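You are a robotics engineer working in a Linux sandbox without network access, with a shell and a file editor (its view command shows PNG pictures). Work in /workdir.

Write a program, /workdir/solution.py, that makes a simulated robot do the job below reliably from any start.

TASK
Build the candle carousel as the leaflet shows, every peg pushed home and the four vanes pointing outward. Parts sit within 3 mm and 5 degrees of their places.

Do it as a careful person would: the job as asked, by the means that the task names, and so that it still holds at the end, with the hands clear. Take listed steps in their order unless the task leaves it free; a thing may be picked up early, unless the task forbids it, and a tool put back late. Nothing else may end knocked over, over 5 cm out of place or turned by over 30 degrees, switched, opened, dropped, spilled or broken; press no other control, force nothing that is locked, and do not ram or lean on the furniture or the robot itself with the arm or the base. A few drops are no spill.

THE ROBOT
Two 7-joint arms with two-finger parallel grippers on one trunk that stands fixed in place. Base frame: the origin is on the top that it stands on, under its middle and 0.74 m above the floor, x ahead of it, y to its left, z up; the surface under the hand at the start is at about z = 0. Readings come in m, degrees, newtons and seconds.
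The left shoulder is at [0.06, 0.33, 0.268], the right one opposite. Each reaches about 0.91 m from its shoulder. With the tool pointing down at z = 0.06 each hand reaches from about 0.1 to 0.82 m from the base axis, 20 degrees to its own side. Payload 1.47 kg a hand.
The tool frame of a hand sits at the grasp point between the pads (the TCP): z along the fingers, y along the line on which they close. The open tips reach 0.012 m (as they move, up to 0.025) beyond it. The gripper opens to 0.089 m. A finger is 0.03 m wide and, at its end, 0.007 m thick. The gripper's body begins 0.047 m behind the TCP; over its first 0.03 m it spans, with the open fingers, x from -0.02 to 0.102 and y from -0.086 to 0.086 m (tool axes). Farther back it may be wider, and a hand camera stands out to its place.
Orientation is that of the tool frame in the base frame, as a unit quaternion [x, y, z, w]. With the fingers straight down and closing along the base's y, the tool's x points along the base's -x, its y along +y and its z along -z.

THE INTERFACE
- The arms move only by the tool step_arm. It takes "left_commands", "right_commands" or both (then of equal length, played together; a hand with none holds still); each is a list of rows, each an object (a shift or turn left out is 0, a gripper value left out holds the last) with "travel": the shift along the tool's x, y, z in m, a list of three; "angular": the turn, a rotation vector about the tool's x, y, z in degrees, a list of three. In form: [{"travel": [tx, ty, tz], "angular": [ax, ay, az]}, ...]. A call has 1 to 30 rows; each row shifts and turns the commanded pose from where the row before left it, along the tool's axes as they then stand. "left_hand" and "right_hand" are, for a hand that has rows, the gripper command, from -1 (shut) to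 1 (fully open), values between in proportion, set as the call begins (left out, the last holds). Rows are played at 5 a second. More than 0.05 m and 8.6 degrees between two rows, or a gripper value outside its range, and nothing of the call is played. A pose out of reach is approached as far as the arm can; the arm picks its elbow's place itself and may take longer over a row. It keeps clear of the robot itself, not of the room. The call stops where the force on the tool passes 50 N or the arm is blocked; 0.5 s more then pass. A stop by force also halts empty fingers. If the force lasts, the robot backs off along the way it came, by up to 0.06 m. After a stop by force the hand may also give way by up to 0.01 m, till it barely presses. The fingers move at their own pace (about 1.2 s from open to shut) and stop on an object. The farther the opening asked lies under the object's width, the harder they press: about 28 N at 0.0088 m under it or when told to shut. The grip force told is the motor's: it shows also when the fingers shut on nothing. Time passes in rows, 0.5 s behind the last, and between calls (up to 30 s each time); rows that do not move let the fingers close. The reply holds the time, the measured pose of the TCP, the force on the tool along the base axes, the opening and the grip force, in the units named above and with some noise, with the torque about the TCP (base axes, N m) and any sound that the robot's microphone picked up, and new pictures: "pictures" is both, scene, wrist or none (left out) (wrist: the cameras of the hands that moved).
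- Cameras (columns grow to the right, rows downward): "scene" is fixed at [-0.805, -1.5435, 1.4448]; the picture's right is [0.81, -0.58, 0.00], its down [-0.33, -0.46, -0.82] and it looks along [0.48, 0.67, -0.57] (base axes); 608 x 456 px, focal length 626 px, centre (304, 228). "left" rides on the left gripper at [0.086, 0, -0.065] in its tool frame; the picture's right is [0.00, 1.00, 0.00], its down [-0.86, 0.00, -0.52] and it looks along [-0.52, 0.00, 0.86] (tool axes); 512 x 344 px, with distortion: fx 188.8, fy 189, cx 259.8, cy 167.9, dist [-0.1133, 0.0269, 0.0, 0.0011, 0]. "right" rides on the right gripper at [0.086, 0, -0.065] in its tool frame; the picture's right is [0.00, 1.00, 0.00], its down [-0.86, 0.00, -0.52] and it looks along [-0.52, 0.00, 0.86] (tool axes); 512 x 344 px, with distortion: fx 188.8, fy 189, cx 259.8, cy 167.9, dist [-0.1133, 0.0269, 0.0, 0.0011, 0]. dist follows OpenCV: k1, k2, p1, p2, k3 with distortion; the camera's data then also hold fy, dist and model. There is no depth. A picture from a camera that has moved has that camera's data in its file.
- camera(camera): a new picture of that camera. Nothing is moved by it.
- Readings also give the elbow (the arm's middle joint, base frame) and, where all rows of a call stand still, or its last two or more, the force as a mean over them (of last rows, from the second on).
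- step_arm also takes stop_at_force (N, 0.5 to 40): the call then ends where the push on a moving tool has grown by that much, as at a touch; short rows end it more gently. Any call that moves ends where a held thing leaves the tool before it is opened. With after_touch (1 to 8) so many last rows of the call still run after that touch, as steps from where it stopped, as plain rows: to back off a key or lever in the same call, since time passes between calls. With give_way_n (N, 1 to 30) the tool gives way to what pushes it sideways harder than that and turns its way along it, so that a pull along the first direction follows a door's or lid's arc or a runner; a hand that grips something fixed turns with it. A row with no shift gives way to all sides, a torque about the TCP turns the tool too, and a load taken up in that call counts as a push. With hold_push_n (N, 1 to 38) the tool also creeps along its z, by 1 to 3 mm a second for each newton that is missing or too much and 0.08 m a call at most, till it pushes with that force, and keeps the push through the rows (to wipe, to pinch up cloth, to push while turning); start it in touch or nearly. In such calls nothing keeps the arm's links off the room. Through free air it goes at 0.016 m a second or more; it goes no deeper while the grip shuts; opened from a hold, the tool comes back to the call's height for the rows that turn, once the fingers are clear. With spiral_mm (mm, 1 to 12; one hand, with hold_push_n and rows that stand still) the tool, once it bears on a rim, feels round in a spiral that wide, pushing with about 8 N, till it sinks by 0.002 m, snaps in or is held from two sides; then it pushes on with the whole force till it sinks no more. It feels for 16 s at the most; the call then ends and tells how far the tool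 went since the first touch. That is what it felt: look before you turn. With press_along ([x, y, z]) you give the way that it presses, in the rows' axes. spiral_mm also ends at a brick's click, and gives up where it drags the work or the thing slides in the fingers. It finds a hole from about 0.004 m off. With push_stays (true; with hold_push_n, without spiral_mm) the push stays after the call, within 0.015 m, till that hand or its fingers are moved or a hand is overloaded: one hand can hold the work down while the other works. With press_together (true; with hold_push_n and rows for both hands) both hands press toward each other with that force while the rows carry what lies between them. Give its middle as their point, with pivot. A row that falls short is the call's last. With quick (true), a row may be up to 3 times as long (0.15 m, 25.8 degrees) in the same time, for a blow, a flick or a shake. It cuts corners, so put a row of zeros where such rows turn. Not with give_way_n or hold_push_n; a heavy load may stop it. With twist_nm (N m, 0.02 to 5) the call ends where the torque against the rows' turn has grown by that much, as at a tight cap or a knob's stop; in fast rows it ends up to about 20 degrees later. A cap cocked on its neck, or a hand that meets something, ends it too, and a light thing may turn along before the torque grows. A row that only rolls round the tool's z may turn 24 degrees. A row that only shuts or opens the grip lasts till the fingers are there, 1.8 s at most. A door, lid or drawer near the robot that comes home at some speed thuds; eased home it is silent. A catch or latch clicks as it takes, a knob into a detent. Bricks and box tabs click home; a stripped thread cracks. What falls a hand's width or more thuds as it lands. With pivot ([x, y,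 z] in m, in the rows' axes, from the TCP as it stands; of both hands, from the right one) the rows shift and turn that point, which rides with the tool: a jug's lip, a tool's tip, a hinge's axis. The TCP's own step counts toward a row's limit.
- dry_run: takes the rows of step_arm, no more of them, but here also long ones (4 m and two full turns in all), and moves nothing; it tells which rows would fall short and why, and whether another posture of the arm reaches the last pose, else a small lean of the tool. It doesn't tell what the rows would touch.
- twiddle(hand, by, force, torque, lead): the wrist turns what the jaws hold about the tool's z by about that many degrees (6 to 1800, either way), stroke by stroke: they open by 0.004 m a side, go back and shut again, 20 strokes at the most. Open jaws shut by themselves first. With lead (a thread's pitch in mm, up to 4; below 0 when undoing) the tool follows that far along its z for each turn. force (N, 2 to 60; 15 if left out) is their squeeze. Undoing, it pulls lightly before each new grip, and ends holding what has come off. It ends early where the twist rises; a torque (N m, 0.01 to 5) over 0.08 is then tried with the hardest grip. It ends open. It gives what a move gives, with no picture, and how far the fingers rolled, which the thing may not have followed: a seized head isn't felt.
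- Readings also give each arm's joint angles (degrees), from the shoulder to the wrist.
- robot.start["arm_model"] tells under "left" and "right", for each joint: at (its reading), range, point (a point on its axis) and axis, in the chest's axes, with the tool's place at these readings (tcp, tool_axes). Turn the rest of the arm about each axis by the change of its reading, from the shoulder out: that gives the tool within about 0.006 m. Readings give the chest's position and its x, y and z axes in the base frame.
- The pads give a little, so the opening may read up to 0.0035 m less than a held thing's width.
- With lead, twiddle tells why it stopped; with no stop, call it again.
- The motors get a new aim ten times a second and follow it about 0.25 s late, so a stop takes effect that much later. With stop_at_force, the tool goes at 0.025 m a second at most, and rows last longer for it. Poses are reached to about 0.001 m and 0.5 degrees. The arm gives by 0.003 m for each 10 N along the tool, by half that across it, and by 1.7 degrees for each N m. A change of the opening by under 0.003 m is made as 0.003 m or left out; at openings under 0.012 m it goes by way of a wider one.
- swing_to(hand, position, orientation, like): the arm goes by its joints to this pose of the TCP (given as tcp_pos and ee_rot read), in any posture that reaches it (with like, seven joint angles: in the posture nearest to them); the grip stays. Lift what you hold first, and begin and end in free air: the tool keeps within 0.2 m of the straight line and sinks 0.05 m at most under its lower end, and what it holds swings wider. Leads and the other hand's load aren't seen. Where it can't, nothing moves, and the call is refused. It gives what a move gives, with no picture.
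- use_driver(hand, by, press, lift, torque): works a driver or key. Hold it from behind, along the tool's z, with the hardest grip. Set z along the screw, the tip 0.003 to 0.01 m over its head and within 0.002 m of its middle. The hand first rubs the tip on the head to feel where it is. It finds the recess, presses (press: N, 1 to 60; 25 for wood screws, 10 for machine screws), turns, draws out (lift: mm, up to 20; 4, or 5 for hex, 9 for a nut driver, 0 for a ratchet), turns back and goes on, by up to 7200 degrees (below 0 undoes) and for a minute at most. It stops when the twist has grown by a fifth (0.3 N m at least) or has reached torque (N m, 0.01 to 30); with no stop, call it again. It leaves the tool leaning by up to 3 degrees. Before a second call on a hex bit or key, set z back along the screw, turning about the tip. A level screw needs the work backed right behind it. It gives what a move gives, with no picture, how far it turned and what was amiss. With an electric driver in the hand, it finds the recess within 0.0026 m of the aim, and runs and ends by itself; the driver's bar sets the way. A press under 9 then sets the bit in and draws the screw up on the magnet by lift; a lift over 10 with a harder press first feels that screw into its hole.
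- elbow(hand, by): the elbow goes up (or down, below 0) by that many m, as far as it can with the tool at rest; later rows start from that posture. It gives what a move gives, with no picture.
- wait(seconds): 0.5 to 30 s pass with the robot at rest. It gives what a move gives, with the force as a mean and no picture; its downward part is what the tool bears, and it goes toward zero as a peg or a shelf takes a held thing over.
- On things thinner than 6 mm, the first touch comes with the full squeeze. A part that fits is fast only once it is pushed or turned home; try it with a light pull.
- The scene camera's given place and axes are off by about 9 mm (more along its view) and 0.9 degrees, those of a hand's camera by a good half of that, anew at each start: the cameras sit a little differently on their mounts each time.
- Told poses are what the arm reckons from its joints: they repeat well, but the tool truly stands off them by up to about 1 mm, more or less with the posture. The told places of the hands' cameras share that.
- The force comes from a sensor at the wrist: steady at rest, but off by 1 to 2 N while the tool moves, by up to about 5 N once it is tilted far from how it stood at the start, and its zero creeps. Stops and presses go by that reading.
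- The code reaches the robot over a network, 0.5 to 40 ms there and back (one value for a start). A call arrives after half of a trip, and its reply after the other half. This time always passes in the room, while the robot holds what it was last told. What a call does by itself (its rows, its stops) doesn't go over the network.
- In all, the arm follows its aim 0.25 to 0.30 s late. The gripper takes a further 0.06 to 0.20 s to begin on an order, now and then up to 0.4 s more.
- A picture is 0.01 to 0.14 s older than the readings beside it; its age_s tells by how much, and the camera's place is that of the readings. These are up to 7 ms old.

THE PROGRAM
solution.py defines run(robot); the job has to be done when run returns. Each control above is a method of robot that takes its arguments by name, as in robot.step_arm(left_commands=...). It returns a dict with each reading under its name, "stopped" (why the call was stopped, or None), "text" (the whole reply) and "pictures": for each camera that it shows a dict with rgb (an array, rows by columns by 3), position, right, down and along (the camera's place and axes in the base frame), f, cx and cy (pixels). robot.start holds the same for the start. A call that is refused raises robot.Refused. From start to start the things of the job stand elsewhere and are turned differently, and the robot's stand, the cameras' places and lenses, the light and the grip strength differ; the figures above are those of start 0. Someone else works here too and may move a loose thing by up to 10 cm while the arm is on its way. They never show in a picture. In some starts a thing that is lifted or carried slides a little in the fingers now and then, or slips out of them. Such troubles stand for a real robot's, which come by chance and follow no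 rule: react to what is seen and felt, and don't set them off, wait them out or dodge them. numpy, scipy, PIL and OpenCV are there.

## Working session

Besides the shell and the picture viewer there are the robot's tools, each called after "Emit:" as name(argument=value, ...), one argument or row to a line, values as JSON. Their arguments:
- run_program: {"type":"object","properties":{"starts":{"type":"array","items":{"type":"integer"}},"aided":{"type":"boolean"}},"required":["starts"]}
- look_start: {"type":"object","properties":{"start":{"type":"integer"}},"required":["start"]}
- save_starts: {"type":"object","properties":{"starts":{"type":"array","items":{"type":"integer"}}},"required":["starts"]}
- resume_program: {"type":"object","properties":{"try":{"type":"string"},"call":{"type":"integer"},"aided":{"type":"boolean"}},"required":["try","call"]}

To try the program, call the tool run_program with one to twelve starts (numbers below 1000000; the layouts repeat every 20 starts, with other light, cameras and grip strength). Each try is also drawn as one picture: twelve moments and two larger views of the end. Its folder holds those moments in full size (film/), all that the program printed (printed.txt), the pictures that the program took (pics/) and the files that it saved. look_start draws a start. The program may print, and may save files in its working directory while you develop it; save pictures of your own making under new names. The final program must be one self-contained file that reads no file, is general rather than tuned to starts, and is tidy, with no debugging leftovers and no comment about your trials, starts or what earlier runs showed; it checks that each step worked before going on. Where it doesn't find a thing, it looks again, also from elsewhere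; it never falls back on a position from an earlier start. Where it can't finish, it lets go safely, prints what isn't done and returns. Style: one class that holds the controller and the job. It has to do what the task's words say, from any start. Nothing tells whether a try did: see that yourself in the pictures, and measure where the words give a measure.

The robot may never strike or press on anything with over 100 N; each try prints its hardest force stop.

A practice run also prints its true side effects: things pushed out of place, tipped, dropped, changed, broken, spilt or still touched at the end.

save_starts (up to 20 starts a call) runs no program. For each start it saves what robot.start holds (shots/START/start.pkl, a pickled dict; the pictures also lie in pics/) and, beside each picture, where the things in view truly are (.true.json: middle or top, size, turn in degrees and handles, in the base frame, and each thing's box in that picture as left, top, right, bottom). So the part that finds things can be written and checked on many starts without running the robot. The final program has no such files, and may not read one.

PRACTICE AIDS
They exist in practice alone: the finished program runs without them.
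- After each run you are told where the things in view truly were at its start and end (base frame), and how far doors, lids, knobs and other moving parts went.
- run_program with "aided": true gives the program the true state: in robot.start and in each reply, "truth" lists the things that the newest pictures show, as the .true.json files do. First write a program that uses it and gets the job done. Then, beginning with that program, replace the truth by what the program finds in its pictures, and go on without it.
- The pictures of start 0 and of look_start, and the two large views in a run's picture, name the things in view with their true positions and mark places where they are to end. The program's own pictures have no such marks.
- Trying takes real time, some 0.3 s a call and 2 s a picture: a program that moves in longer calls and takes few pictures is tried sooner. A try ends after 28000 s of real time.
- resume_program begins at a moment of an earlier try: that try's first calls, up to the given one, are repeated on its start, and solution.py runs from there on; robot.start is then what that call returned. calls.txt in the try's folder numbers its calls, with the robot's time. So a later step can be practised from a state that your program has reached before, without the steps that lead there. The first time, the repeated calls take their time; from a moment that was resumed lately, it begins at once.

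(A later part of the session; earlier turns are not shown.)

View /workdir/pics/a.png

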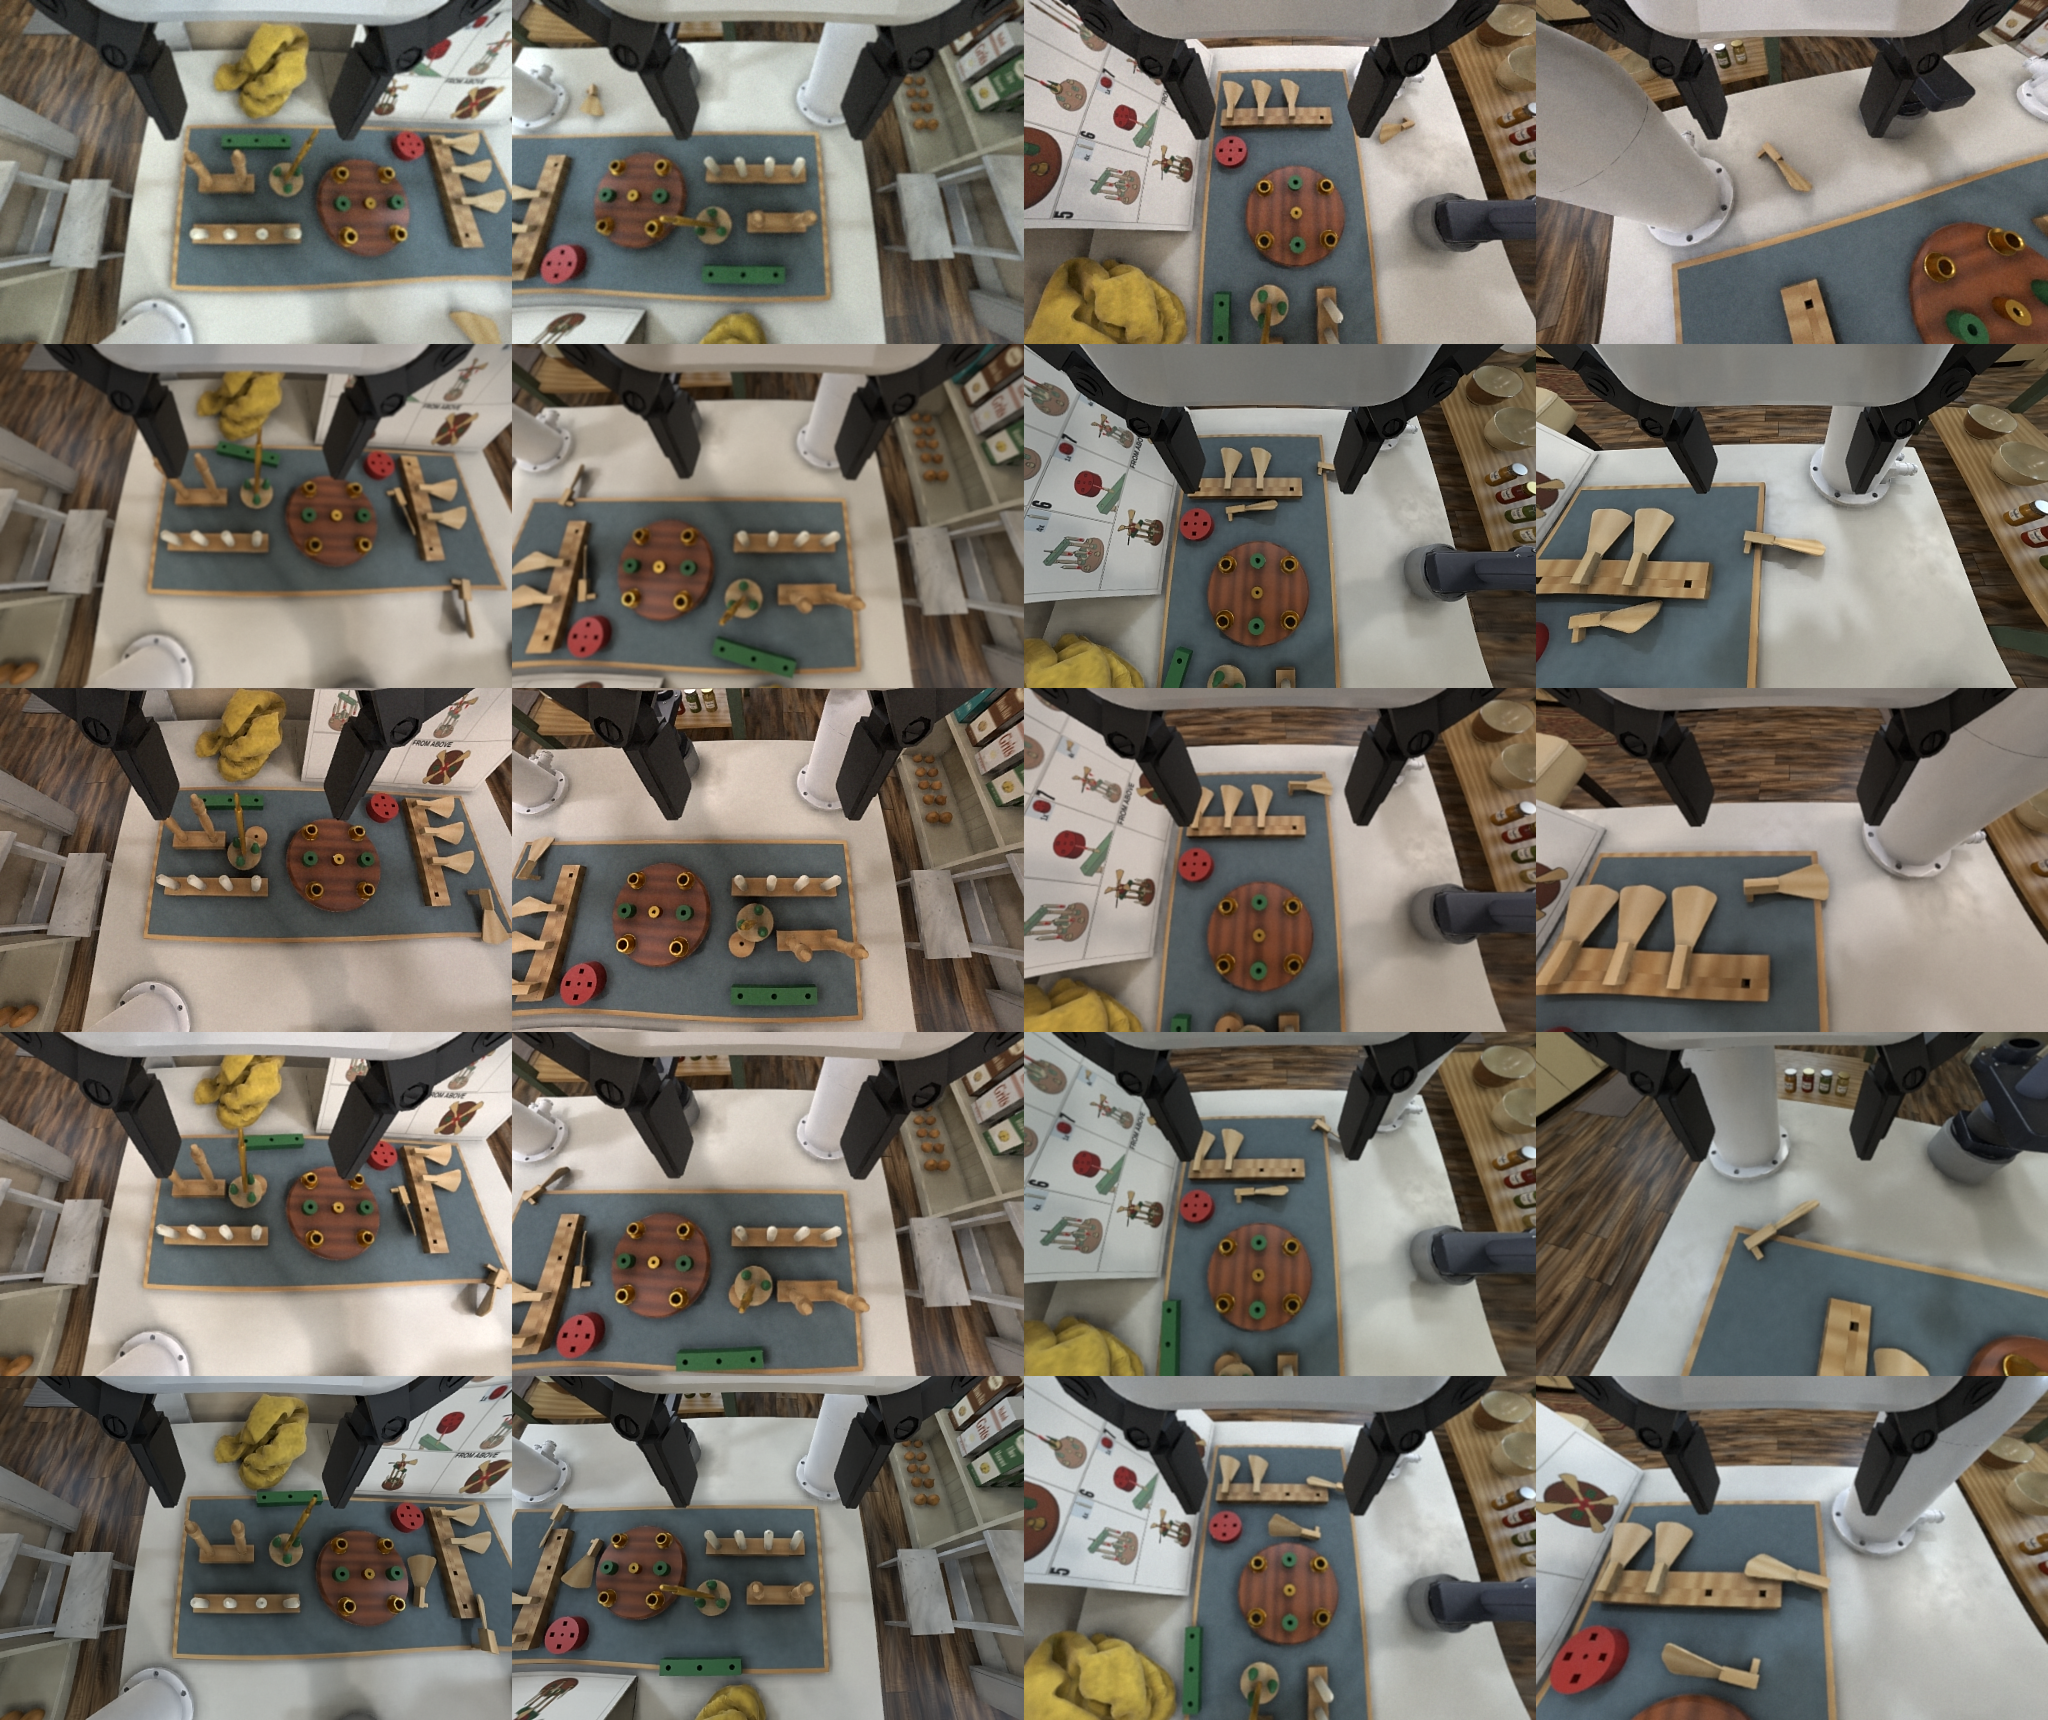

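```bash
cd /workdir && ls -la . src dev && cat src/a_head.py src/b_model.py
```

```text
.:
total 44
drwxr-xr-x  9 agent agent 4096 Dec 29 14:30 .
drwxr-xr-x 22 root  root  4096 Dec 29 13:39 ..
drwx------  3 agent agent 4096 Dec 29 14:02 .config
drwxr-xr-x  3 agent agent 4096 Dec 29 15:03 dev
drwxr-xr-x  2 agent agent 4096 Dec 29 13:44 pics
drwxr-xr-x 22 agent agent 4096 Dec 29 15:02 runs
drwxr-xr-x 22 agent agent 4096 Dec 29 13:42 shots
-rw-r--r--  1 agent agent   65 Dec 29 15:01 solution.py
drwxr-xr-x  2 agent agent 4096 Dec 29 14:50 src
drwxr-xr-x  3 agent agent 4096 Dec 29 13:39 start0
-rw-r--r--  1 agent agent  670 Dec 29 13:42 tab.py

dev:
total 116
drwxr-xr-x 3 agent agent 4096 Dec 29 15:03 .
drwxr-xr-x 9 agent agent 4096 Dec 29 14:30 ..
-rw-r--r-- 1 agent agent 1465 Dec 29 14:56 G.json
drwxr-xr-x 2 agent agent 4096 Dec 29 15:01 __pycache__
-rw-r--r-- 1 agent agent 2469 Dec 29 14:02 ba.py
-rw-r--r-- 1 agent agent  596 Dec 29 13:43 e1.py
-rw-r--r-- 1 agent agent 1198 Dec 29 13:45 e2.py
-rw-r--r-- 1 agent agent 1156 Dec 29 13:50 e3.py
-rw-r--r-- 1 agent agent 1635 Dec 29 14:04 e4.py
-rw-r--r-- 1 agent agent 1035 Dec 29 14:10 e5.py
-rw-r--r-- 1 agent agent 1566 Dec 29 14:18 e6.py
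-rw-r--r-- 1 agent agent 2132 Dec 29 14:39 e7.py
-rw-r--r-- 1 agent agent 1811 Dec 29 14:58 e8.py
-rw-r--r-- 1 agent agent  844 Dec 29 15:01 e9.py
-rw-r--r-- 1 agent agent 1676 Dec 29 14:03 geo.py
-rw-r--r-- 1 agent agent 5225 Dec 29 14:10 kit.py
-rw-r--r-- 1 agent agent 1965 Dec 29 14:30 lab.py
-rw-r--r-- 1 agent agent 5223 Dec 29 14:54 refine.py
-rw-r--r-- 1 agent agent 3753 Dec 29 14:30 shapes.py
-rw-r--r-- 1 agent agent  808 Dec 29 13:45 show.py
-rw-r--r-- 1 agent agent  767 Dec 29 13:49 t1.py
-rw-r--r-- 1 agent agent  433 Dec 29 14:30 t2.py
-rw-r--r-- 1 agent agent  271 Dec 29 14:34 t3.py
-rw-r--r-- 1 agent agent 1067 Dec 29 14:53 t4.py
-rw-r--r-- 1 agent agent  847 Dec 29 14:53 t5.py
-rw-r--r-- 1 agent agent  760 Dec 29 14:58 t6.py
-rw-r--r-- 1 agent agent  202 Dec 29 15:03 t7.py

src:
total 36
drwxr-xr-x 2 agent agent 4096 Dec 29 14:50 .
drwxr-xr-x 9 agent agent 4096 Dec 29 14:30 ..
-rw-r--r-- 1 agent agent 1944 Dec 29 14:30 a_head.py
-rw-r--r-- 1 agent agent 7160 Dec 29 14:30 b_model.py
-rw-r--r-- 1 agent agent 3300 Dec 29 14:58 c_parts.py
-rw-r--r-- 1 agent agent 9253 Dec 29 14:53 d_see.py
"""Builds the candle carousel with the two hand cameras and the wrist force sensors.

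Every part is a small model of convex solids.  A model is found in the pictures by colour and
then fitted to their edges; the same fit calibrates the cameras and measures how a part sits
in the fingers.  Lengths are in millimetres, angles in degrees, poses are 4 x 4 matrices.
"""
import itertools
from types import SimpleNamespace as Record

import cv2
import numpy as np
from scipy import ndimage
from scipy.spatial import ConvexHull
from scipy.spatial.transform import Rotation


# ------------------------------------------------------------------ poses

def shift(x=0.0, y=0.0, z=0.0):
    pose = np.eye(4)
    pose[:3, 3] = x, y, z
    return pose


def turn(axis, degrees):
    """Rotation about 'x', 'y', 'z' or about a unit vector."""
    if isinstance(axis, str):
        axis = np.eye(3)["xyz".index(axis)]
    pose = np.eye(4)
    pose[:3, :3] = cv2.Rodrigues(np.radians(degrees) * np.asarray(axis, float))[0]
    return pose


def from_twist(twist):
    """Pose from a shift and a rotation vector."""
    pose = turn(twist[3:], 1.0)
    pose[:3, 3] = twist[:3]
    return pose


def to_twist(pose):
    return np.r_[pose[:3, 3], Rotation.from_matrix(pose[:3, :3]).as_rotvec(degrees=True)]


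def inverse(pose):
    result = np.eye(4)
    result[:3, :3] = pose[:3, :3].T
    result[:3, 3] = -pose[:3, :3].T @ pose[:3, 3]
    return result


def carry(pose, points):
    return np.asarray(points, float) @ pose[:3, :3].T + pose[:3, 3]


def unit(vectors):
    return vectors / np.maximum(np.linalg.norm(vectors, axis=-1, keepdims=True), 1e-9)


def heading(vector):
    return np.degrees(np.arctan2(vector[1], vector[0]))


def wrap(angle, period=360.0):
    return (angle + period / 2) % period - period / 2


def lean(pose):
    """Angle between a pose's z axis and the vertical."""
    return np.degrees(np.arccos(np.clip(pose[2, 2], -1, 1)))


# ------------------------------------------------------------------ models

UNKNOWN, TABLE, FELT, WOOD, BROWN, GREEN, RED, BRASS, WAX, HOLE, STEEL, HAND = range(12)
SPACING = 1.5


def turned(profile, stuff, at=(0, 0)):
    """Cones about an upright axis through the (radius, height) pairs of a profile."""
    return [Record(cone=(*at, z0, z1, r0, r1), stuff=stuff)
            for (r0, z0), (r1, z1) in zip(profile, profile[1:]) if z1 > z0]


def disc(radius, low, high, stuff, at=(0, 0)):
    return turned([(radius, low), (radius, high)], stuff, at)


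def block(xs, ys, zs, stuff):
    return [Record(corners=np.array(list(itertools.product(xs, ys, zs)), float), stuff=stuff)]


def round_hole(radius, z, at=(0, 0)):
    return disc(radius, z - 0.03, z + 0.03, HOLE, at)


def square_hole(half, z, at):
    return block((at[0] - half, at[0] + half), (at[1] - half, at[1] + half), (z - 0.03, z + 0.03), HOLE)


def faces_and_edges(corners):
    hull = ConvexHull(corners)
    edges = {tuple(sorted(np.delete(face, k)))
             for i, face in enumerate(hull.simplices) for k, j in enumerate(hull.neighbors[i])
             if hull.equations[i, :3] @ hull.equations[j, :3] < 0.9999}
    return np.unique(hull.equations.round(6), axis=0), sorted(edges)


def model(*groups, spacing=SPACING):
    """Joins solids into a model with samples along all lines that can show as edges."""
    solids = [solid for group in groups for solid in group]
    cones = [solid for solid in solids if hasattr(solid, "cone")]
    flats = [solid for solid in solids if hasattr(solid, "corners")]
    points, tangents, flanks, planes, balls, rims = [], [], [], [], [], set()

    def stations(length):
        count = max(1, round(length / spacing))
        return (np.arange(count) + 0.5) / count

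    for solid in cones:
        x, y, z0, z1, r0, r1 = solid.cone
        balls.append([x, y, (z0 + z1) / 2, np.hypot(max(r0, r1), (z1 - z0) / 2)])
        thin = z1 - z0 < 0.1
        for radius, z in ((r0, z0), (r1, z1))[thin:]:
            if radius > 1 and (x, y, radius, z) not in rims:
                rims.add((x, y, radius, z))
                angle = 2 * np.pi * stations(2 * np.pi * radius)
                cos, sin = np.cos(angle), np.sin(angle)
                points.append(np.c_[x + radius * cos, y + radius * sin, z + 0 * cos])
                tangents.append(np.c_[-sin, cos, 0 * cos])
        if not thin:
            flanks += [(x, y, z0 + s * (z1 - z0), r0 + s * (r1 - r0), (r1 - r0) / (z1 - z0))
                       for s in stations(z1 - z0)]
    for solid in flats:
        faces, edges = faces_and_edges(solid.corners)
        planes.append(faces)
        middle = solid.corners.mean(0)
        balls.append([*middle, np.linalg.norm(solid.corners - middle, axis=1).max()])
        for a, b in (solid.corners[list(edge)] for edge in edges):
            if np.linalg.norm(b - a) > 1:
                along = stations(np.linalg.norm(b - a))[:, None]
                points.append(a + along * (b - a))
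                tangents.append(unit(b - a) + 0 * along)
    points = np.vstack(points)
    middle = (points.min(0) + points.max(0)) / 2
    return Record(cones=[solid.cone for solid in cones], planes=planes, balls=np.array(balls),
                  stuff=[solid.stuff for solid in cones + flats], points=points,
                  tangents=np.vstack(tangents), flanks=np.array(flanks).reshape(-1, 5), middle=middle,
                  radius=np.linalg.norm(points - middle, axis=1).max() + 2)


def hit_cone(cone, eye, rays):
    """Depths at which rays enter a cone, and the normals there."""
    x, y, z0, z1, r0, r1 = cone
    slope = (r1 - r0) / (z1 - z0)
    ex, ey, radius = eye[0] - x, eye[1] - y, r0 + slope * (eye[2] - z0)
    a = rays[:, 0] ** 2 + rays[:, 1] ** 2 - (slope * rays[:, 2]) ** 2
    b = ex * rays[:, 0] + ey * rays[:, 1] - slope * radius * rays[:, 2]
    with np.errstate(all="ignore"):
        side = (-b - np.sqrt(b * b - a * (ex * ex + ey * ey - radius * radius))) / a
        height = eye[2] + side * rays[:, 2]
        side = np.where((height >= z0) & (height <= z1) & (side > 0), side, np.inf)
        down = rays[:, 2] < 0
        cap = (np.where(down, z1, z0) - eye[2]) / rays[:, 2]
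        on_cap = np.hypot(ex + cap * rays[:, 0], ey + cap * rays[:, 1]) <= np.where(down, r1, r0)
        cap = np.where(on_cap & (cap > 0), cap, np.inf)
    depth = np.minimum(side, cap)
    reach = np.where(np.isfinite(depth), depth, 0)[:, None]
    normal = unit(np.c_[unit([ex, ey] + reach * rays[:, :2]), np.full(len(rays), -slope)])
    normal[cap < side] = np.outer(np.where(down, 1, -1), [0, 0, 1])[cap < side]
    return depth, normal


def hit_planes(planes, eye, rays):
    """Depths at which rays enter a convex solid with flat faces, and the normals there."""
    rate = rays @ planes[:, :3].T
    rate[np.abs(rate) < 1e-12] = 1e-12
    depth = -(planes[:, :3] @ eye + planes[:, 3]) / rate
    entry = np.where(rate < 0, depth, -np.inf)
    near, far = entry.max(1), np.where(rate > 0, depth, np.inf).min(1)
    return np.where((near <= far) & (near > 0), near, np.inf), planes[entry.argmax(1), :3]


def cast(placed, rays):
    """What rays from a camera meet first; placed holds (model, pose in the camera's frame)."""
    hit = Record(depth=np.full(len(rays), np.inf), owner=np.full(len(rays), -1),
                 stuff=np.full(len(rays), UNKNOWN), normal=np.zeros((len(rays), 3)))

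    def through(ball, radius, directions):
        return np.flatnonzero(directions @ ball > np.sqrt(ball @ ball - radius ** 2)
                              if ball @ ball > radius ** 2 else np.ones(len(directions), bool))

    for owner, (shape, pose) in enumerate(placed):
        close = through(carry(pose, shape.middle), shape.radius, rays)
        if not len(close):
            continue
        eye, local = inverse(pose)[:3, 3], rays[close] @ pose[:3, :3]
        for k, solid in enumerate(shape.cones + shape.planes):
            some = through(shape.balls[k, :3] - eye, shape.balls[k, 3], local)
            if len(some):
                depth, normal = (hit_cone if k < len(shape.cones) else hit_planes)(solid, eye, local[some])
                first = depth < hit.depth[close[some]]
                index = close[some[first]]
                hit.depth[index], hit.owner[index], hit.stuff[index] = depth[first], owner, shape.stuff[k]
                hit.normal[index] = normal[first] @ pose[:3, :3].T
    return hit


def outline(shape, eye):
    """Edge samples of a model with the outlines that its cones show to an eye."""
    x, y, z, radius, slope = shape.flanks.T
    away = np.hypot(eye[0] - x, eye[1] - y)
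    cos = (radius + slope * (eye[2] - z)) / np.maximum(away, 1e-6)
    seen = np.abs(cos) < 1
    points, tangents = [shape.points], [shape.tangents]
    for side in (-1, 1):
        angle = np.arctan2(eye[1] - y, eye[0] - x) + side * np.arccos(np.clip(cos, -1, 1))
        points.append(np.c_[x + radius * np.cos(angle), y + radius * np.sin(angle), z][seen])
        tangents.append(unit(np.c_[slope * np.cos(angle), slope * np.sin(angle), 1 + 0 * z])[seen])
    return np.vstack(points), np.vstack(tangents)
```

```bash
cd /workdir && cat src/c_parts.py src/d_see.py
```

```text
# ------------------------------------------------------------------ the kit

SOCKETS = [(-50, 0), (50, 0)]
CUPS = [(x, y) for x in (-43.8, 43.8) for y in (-52.1, 52.1)]
VANE_RACK = [(-75 + 60 * k, -183) for k in range(4)]
CANDLE_RACK = [(-60, 140 + 45 * k) for k in range(4)]
PILLAR_RACK = [(25, 215), (25, 270)]
SPINDLE_RACK = (30, 140)
FELT_LEVEL, BASE_LEVEL = 12.0, 16.0

BOARD = model(
    block((-150, 150), (-330, 330), (0, 11.95), WOOD), block((-142.5, 142.5), (-322.5, 322.5), (11.9, 12), FELT),
    block((-95.2, 125.3), (-209.2, -171.2), (12, 27), WOOD), *[square_hole(3.5, 27, at) for at in VANE_RACK],
    block((-75.1, -45.1), (120.2, 295.3), (12, 24), WOOD), *[round_hole(7.3, 24, at) for at in CANDLE_RACK],
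    block((10, 40), (195.3, 290.3), (12, 27), WOOD), *[round_hole(4.3, 27, at) for at in PILLAR_RACK],
    disc(20, 12, 27.2, WOOD, SPINDLE_RACK), round_hole(2.8, 27.2, SPINDLE_RACK))
BASE = model(
    turned([(86, 2.5), (86, 10), (82, 16.1)], BROWN), disc(9, 16.1, 28, BRASS), round_hole(2.7, 28),
    *[disc(12, 16.1, 31, GREEN, at) + round_hole(4.1, 31, at) for at in SOCKETS],
    *[turned([(13.8, 16.1), (13.8, 19.7), (10.1, 19.7), (10.1, 30.6)], BRASS, at) + round_hole(7.1, 30.6, at)
      for at in CUPS])
SPINDLE = model(
    turned([(1.2, 0), (2, 1.5), (2, 16)], STEEL), disc(29, 16, 21, WOOD),
    turned([(3.9, 21), (3.9, 154.8), (2.3, 154.8), (2.3, 178.5), (1.2, 180)], BRASS),
    *[turned([(7.7, 26), (0.5, 60.3)], GREEN, carry(turn("z", angle), (19, 0, 0))[:2]) for angle in (30, 150, 270)])
PILLAR_HALF = [(2.8, 0), (3.9, 1.5), (3.9, 14), (8, 14), (8, 25.3), (5.6, 29.5), (7.7, 33), (5.8, 37), (7.5, 55)]
PILLAR = model(turned(PILLAR_HALF + [(7.9, 69)] + [(r, 138 - z) for r, z in PILLAR_HALF[::-1]], WOOD))
YOKE = model(block((-64, 64), (-12, 12), (0, 16), GREEN),
             *[round_hole(4.2, z, (x, 0)) for x in (-50, 0, 50) for z in (0, 16)])
CANDLE = model(turned([(7, 0), (7, 68.2), (2, 75)], WAX))
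HUB = model(disc(28.5, 0, 20, RED), round_hole(2.4, 0), round_hole(2.4, 20),
            *[square_hole(3.5, 20, at) for at in ((18, 0), (0, 18), (-18, 0), (0, -18))])
BLADE_HALF = [(31.5, 8.1), (81.3, 22.6), (86.6, 20.6), (90.9, 9.4)]
BLADE_FRAME = shift(z=5.9) @ turn("x", 27.6)
BLADE = carry(BLADE_FRAME, [(x, side * y, z) for x, y in BLADE_HALF + [(93.1, 0)] for side in (-1, 1) for z in (-0.8, 0.8)])
VANE = model(block((-4, 31.5), (-6, 6), (0, 11.2), WOOD), block((-3.3, 3.3), (-3.3, 3.3), (-12.2, 0), WOOD),
             [Record(corners=np.unique(BLADE, axis=0), stuff=WOOD)])


# ------------------------------------------------------------------ the hand

MOUNT = shift(86, 0, -65) @ turn("y", -31.13) @ turn("z", 90)
MOUNT_SPREAD = (4, 4, 12, 0.7, 0.7, 0.7)


def finger_reach(opening):
    """How far the fingertips stand beyond the TCP."""
    return 25.0 - 13.0 * (max(opening, 0) / 89.0) ** 2.3


FINGER = model(block((-15.5, 15.5), (0, 8), (-18, 0.5), HAND), block((-15.5, 15.5), (0, 14), (-48, -18), HAND),
               block((-19, 19), (3, 25), (-62, -36), HAND), block((-19, 19), (15, 42), (-80, -46), HAND))
PALM = model(block((-38, 38), (-60, 60), (-120, -47), HAND))


def hand_solids(opening):
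    tip = shift(0, opening / 2, finger_reach(opening))
    return [(FINGER, tip), (FINGER, turn("z", 180) @ tip), (PALM, np.eye(4))]


# ------------------------------------------------------------------ pictures

def project(view, points):
    """Pixels of points in the camera's frame; far outside the picture for those out of view."""
    fx, fy, cx, cy, k1, k2, p1, p2, k3 = view.lens
    depth = np.maximum(points[..., 2], 1e-3)
    a, b = np.clip(points[..., 0] / depth, -4, 4), np.clip(points[..., 1] / depth, -4, 4)
    r = a * a + b * b
    gain = 1 + r * (k1 + r * (k2 + r * k3))
    pixels = np.stack([fx * (a * gain + 2 * p1 * a * b + p2 * (r + 2 * a * a)) + cx,
                       fy * (b * gain + p1 * (r + 2 * b * b) + 2 * p2 * a * b) + cy], -1)
    pixels[points[..., 2] < 5] = -1e4
    return pixels


def within(view, pixels, border=2):
    height, width = view.image.shape[:2]
    return ((pixels > border) & (pixels < [width - 1 - border, height - 1 - border])).all(-1)


def sample(image, pixels, how=cv2.INTER_LINEAR):
    """Values of an image at an array of pixels."""
    flat = pixels.reshape(-1, 2).astype(np.float32)
    padded = np.resize(flat, (len(flat) // 1024 + 1, 1024, 2))
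    values = cv2.remap(image, padded, None, how, borderMode=cv2.BORDER_REPLICATE)
    return values.reshape(-1, *image.shape[2:])[:len(flat)].reshape(*pixels.shape[:-1], *image.shape[2:])


def camera_pose(view):
    return view.tool @ view.slack @ view.camera.mount


def in_camera(view, thing):
    """Pose of a thing in a view's camera frame; a held thing's pose is kept in the tool's frame."""
    return inverse(view.camera.mount if thing.held else camera_pose(view)) @ thing.pose


def staged(view, things):
    return [(thing.model, in_camera(view, thing)) for thing in things] + \
           [(shape, inverse(view.camera.mount) @ pose) for shape, pose in hand_solids(view.opening)]


def visible_edges(view, things, owner, most=900):
    """Edge samples of things[owner] that a view shows, with the stuff on their two sides."""
    placed = staged(view, things)
    shape, pose = placed[owner]
    local, tangents = outline(shape, inverse(pose)[:3, 3])
    points, tangents = carry(pose, local), tangents @ pose[:3, :3].T
    pixels = project(view, points)
    pitch = np.linalg.norm(project(view, points + SPACING * tangents) - pixels, axis=1)
    keep = np.flatnonzero(within(view, pixels, 4) & (pitch > 0.2))
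    keep = keep[cast(placed, unit(points[keep])).depth > np.linalg.norm(points[keep], axis=1) - 0.5]
    points, tangents = points[keep], tangents[keep]
    reach = np.linalg.norm(points, axis=1)
    across = unit(np.cross(tangents, points)) * (points[:, 2:] ** 2 / reach[:, None] / view.lens[0])
    a, b, wide_a, wide_b = (cast(placed, unit(points + k * across)) for k in (-0.4, 0.4, -2.0, 2.0))
    step = np.abs(np.minimum(a.depth, 1e4) - np.minimum(b.depth, 1e4)) > 6
    crease = (a.normal * b.normal).sum(1) < 0.6
    good = ((a.owner == owner) | (b.owner == owner)) & ((a.stuff != b.stuff) | step | crease)
    for side in (wide_a, wide_b):
        good &= (side.stuff != HAND) | (side.depth > reach + 3)
    good &= (a.stuff == wide_a.stuff) & (b.stuff == wide_b.stuff)
    weight = np.minimum(pitch[keep] / 2, 1) * np.where(a.stuff != b.stuff, 1, np.where(step, 0.4, 0.2))
    good = np.flatnonzero(good)
    stride = len(good) // most + 1
    good = good[::stride]
    return Record(index=keep[good], points=local[keep[good]], tangents=tangents[good] @ pose[:3, :3],
                  across=across[good] @ pose[:3, :3], weight=np.minimum(weight[good] * stride, 1),
                  sides=np.c_[a.stuff, b.stuff][good], own=np.c_[a.owner, b.owner][good] == owner)


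def edge_frames(view, pose, edges):
    """Camera points, pixels and picture normals of edge samples at a pose."""
    points = carry(pose, edges.points)
    pixels = project(view, points)
    along = unit(project(view, points + 0.1 * edges.tangents @ pose[:3, :3].T) - pixels)
    normals = np.c_[-along[:, 1], along[:, 0]]
    across = project(view, points + edges.across @ pose[:3, :3].T) - pixels
    return points, pixels, normals * np.sign((normals * across).sum(1))[:, None]


def find_edges(view, pixels, normals, edges, reach):
    """Offset along each normal to the best step between the expected colours, and its quality."""
    offsets = np.arange(-np.ceil(reach) - 2, np.ceil(reach) + 2.1, 0.5)
    line = pixels[:, None] + offsets[:, None] * normals[:, None]
    along = np.c_[-normals[:, 1], normals[:, 0]][:, None]
    profile = sum(sample(view.image, line + k * along, cv2.INTER_CUBIC) for k in (-0.8, 0, 0.8)) / 3
    change = profile[:, 4:-2] - profile[:, 2:-4]
    grey = change.mean(2)
    strength = np.sqrt(grey ** 2 + 4 * ((change - grey[..., None]) ** 2).mean(2))
    before, here, after = strength[:, :-2], strength[:, 1:-1], strength[:, 2:]
    offsets = offsets[4:-4]
    contrast = here / (profile[:, 4:-4].mean(2) + 0.15)
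    quality = ((here >= before) & (here > after)) * contrast ** 2 / (contrast ** 2 + 0.05 ** 2)
    if view.looks is not None:
        rows = np.arange(len(pixels))
        looks = sample(view.looks, line, cv2.INTER_NEAREST)
        first, second = (looks[rows, :, edges.sides[:, k]] for k in (0, 1))
        match = (0.1 + 0.9 * first[:, :-8]) * (0.1 + 0.9 * second[:, 8:])
        swapped = np.maximum(first[:, 8:] - first[:, :-8], 0) * edges.own[:, :1] + \
            np.maximum(second[:, :-8] - second[:, 8:], 0) * edges.own[:, 1:]
        quality *= np.sqrt(match) * np.maximum(1 - swapped, 0.05)
    rank = quality * contrast ** 0.3 * np.exp(-(offsets / reach) ** 2)
    best = np.arange(len(pixels)), rank.argmax(1)
    bend = np.minimum(before[best] - 2 * here[best] + after[best], -1e-9)
    return offsets[best[1]] + 0.25 * np.clip((before[best] - after[best]) / bend, -1, 1), quality[best]


def fit(views, things, free, reaches=(4, 2.5, 1.5), cameras=(), slack=None):
    """Moves the things in free (and the mounts of cameras) till their edges lie on the pictures'.

    A free thing is drawn toward its prior pose with the spreads that it carries (along and about
    its own axes, or the parent's where it is upright).  Each gets a score: the share of its
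    visible edges that was found.
    """
    slots = [(thing, "pose", thing.prior, thing.spread) for thing in free]
    slots += [(camera, "mount", MOUNT, MOUNT_SPREAD) for camera in cameras]
    slots += [(view, "slack", np.eye(4), slack) for view in views if slack is not None]
    column = {id(slot[0]): 6 * k for k, slot in enumerate(slots)}
    stiffness = np.concatenate([np.asarray(slot[3], float) ** -2 for slot in slots])
    owners = [k for k, thing in enumerate(things) if id(thing) in column]
    for reach in reaches:
        pairs = [(view, things[k], visible_edges(view, things, k)) for view in views for k in owners]
        pairs = [pair for pair in pairs if len(pair[2].points) > 3]
        for _ in range(2):
            marks = []
            for view, thing, edges in pairs:
                _, pixels, normals = edge_frames(view, in_camera(view, thing), edges)
                offset, quality = find_edges(view, pixels, normals, edges, reach)
                marks.append((pixels + offset[:, None] * normals, normals, quality))
            for softness in (reach / 2, reach / 3):
                hessian = np.diag(stiffness)
                pull = -stiffness * np.concatenate([to_twist(inverse(prior) @ getattr(holder, key))
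                                                    for holder, key, prior, _ in slots])
                tally = {id(thing): np.zeros(2) for thing in free}
                for (view, thing, edges), (targets, normals, quality) in zip(pairs, marks):
                    pose = in_camera(view, thing)
                    points = carry(pose, edges.points)
                    pixels = project(view, points)
                    error = ((targets - pixels) * normals).sum(1)
                    slope = np.stack([((project(view, points + 0.01 * axis) - pixels) * normals).sum(1) / 0.01
                                      for axis in np.eye(3)], 1)
                    frames = [(thing, pose, 1), (view.camera, np.eye(4), -1)]
                    frames += [] if thing.held else [(view, inverse(view.camera.mount), -1)]
                    frames = [frame for frame in frames if id(frame[0]) in column]
                    jacobian = np.hstack([sign * np.c_[slope @ frame[:3, :3], np.radians(
                        np.cross(points - frame[:3, 3], slope) @ frame[:3, :3])] for _, frame, sign in frames])
                    index = np.concatenate([column[id(frame[0])] + np.arange(6) for frame in frames])
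                    weight = edges.weight * quality / (1 + (error / softness) ** 2) ** 2
                    hessian[np.ix_(index, index)] += jacobian.T @ (jacobian * weight[:, None])
                    pull[index] += jacobian.T @ (weight * error)
                    tally[id(thing)] += edges.weight @ (quality / (1 + (error / 0.9) ** 4)), edges.weight.sum()
                move = np.linalg.solve(hessian, pull).reshape(-1, 6)
                for (holder, key, _, _), twist in zip(slots, move):
                    setattr(holder, key, getattr(holder, key) @ from_twist(twist))
    for thing in free:
        found, thing.shown = tally[id(thing)]
        thing.score = found / max(thing.shown, 10)
```

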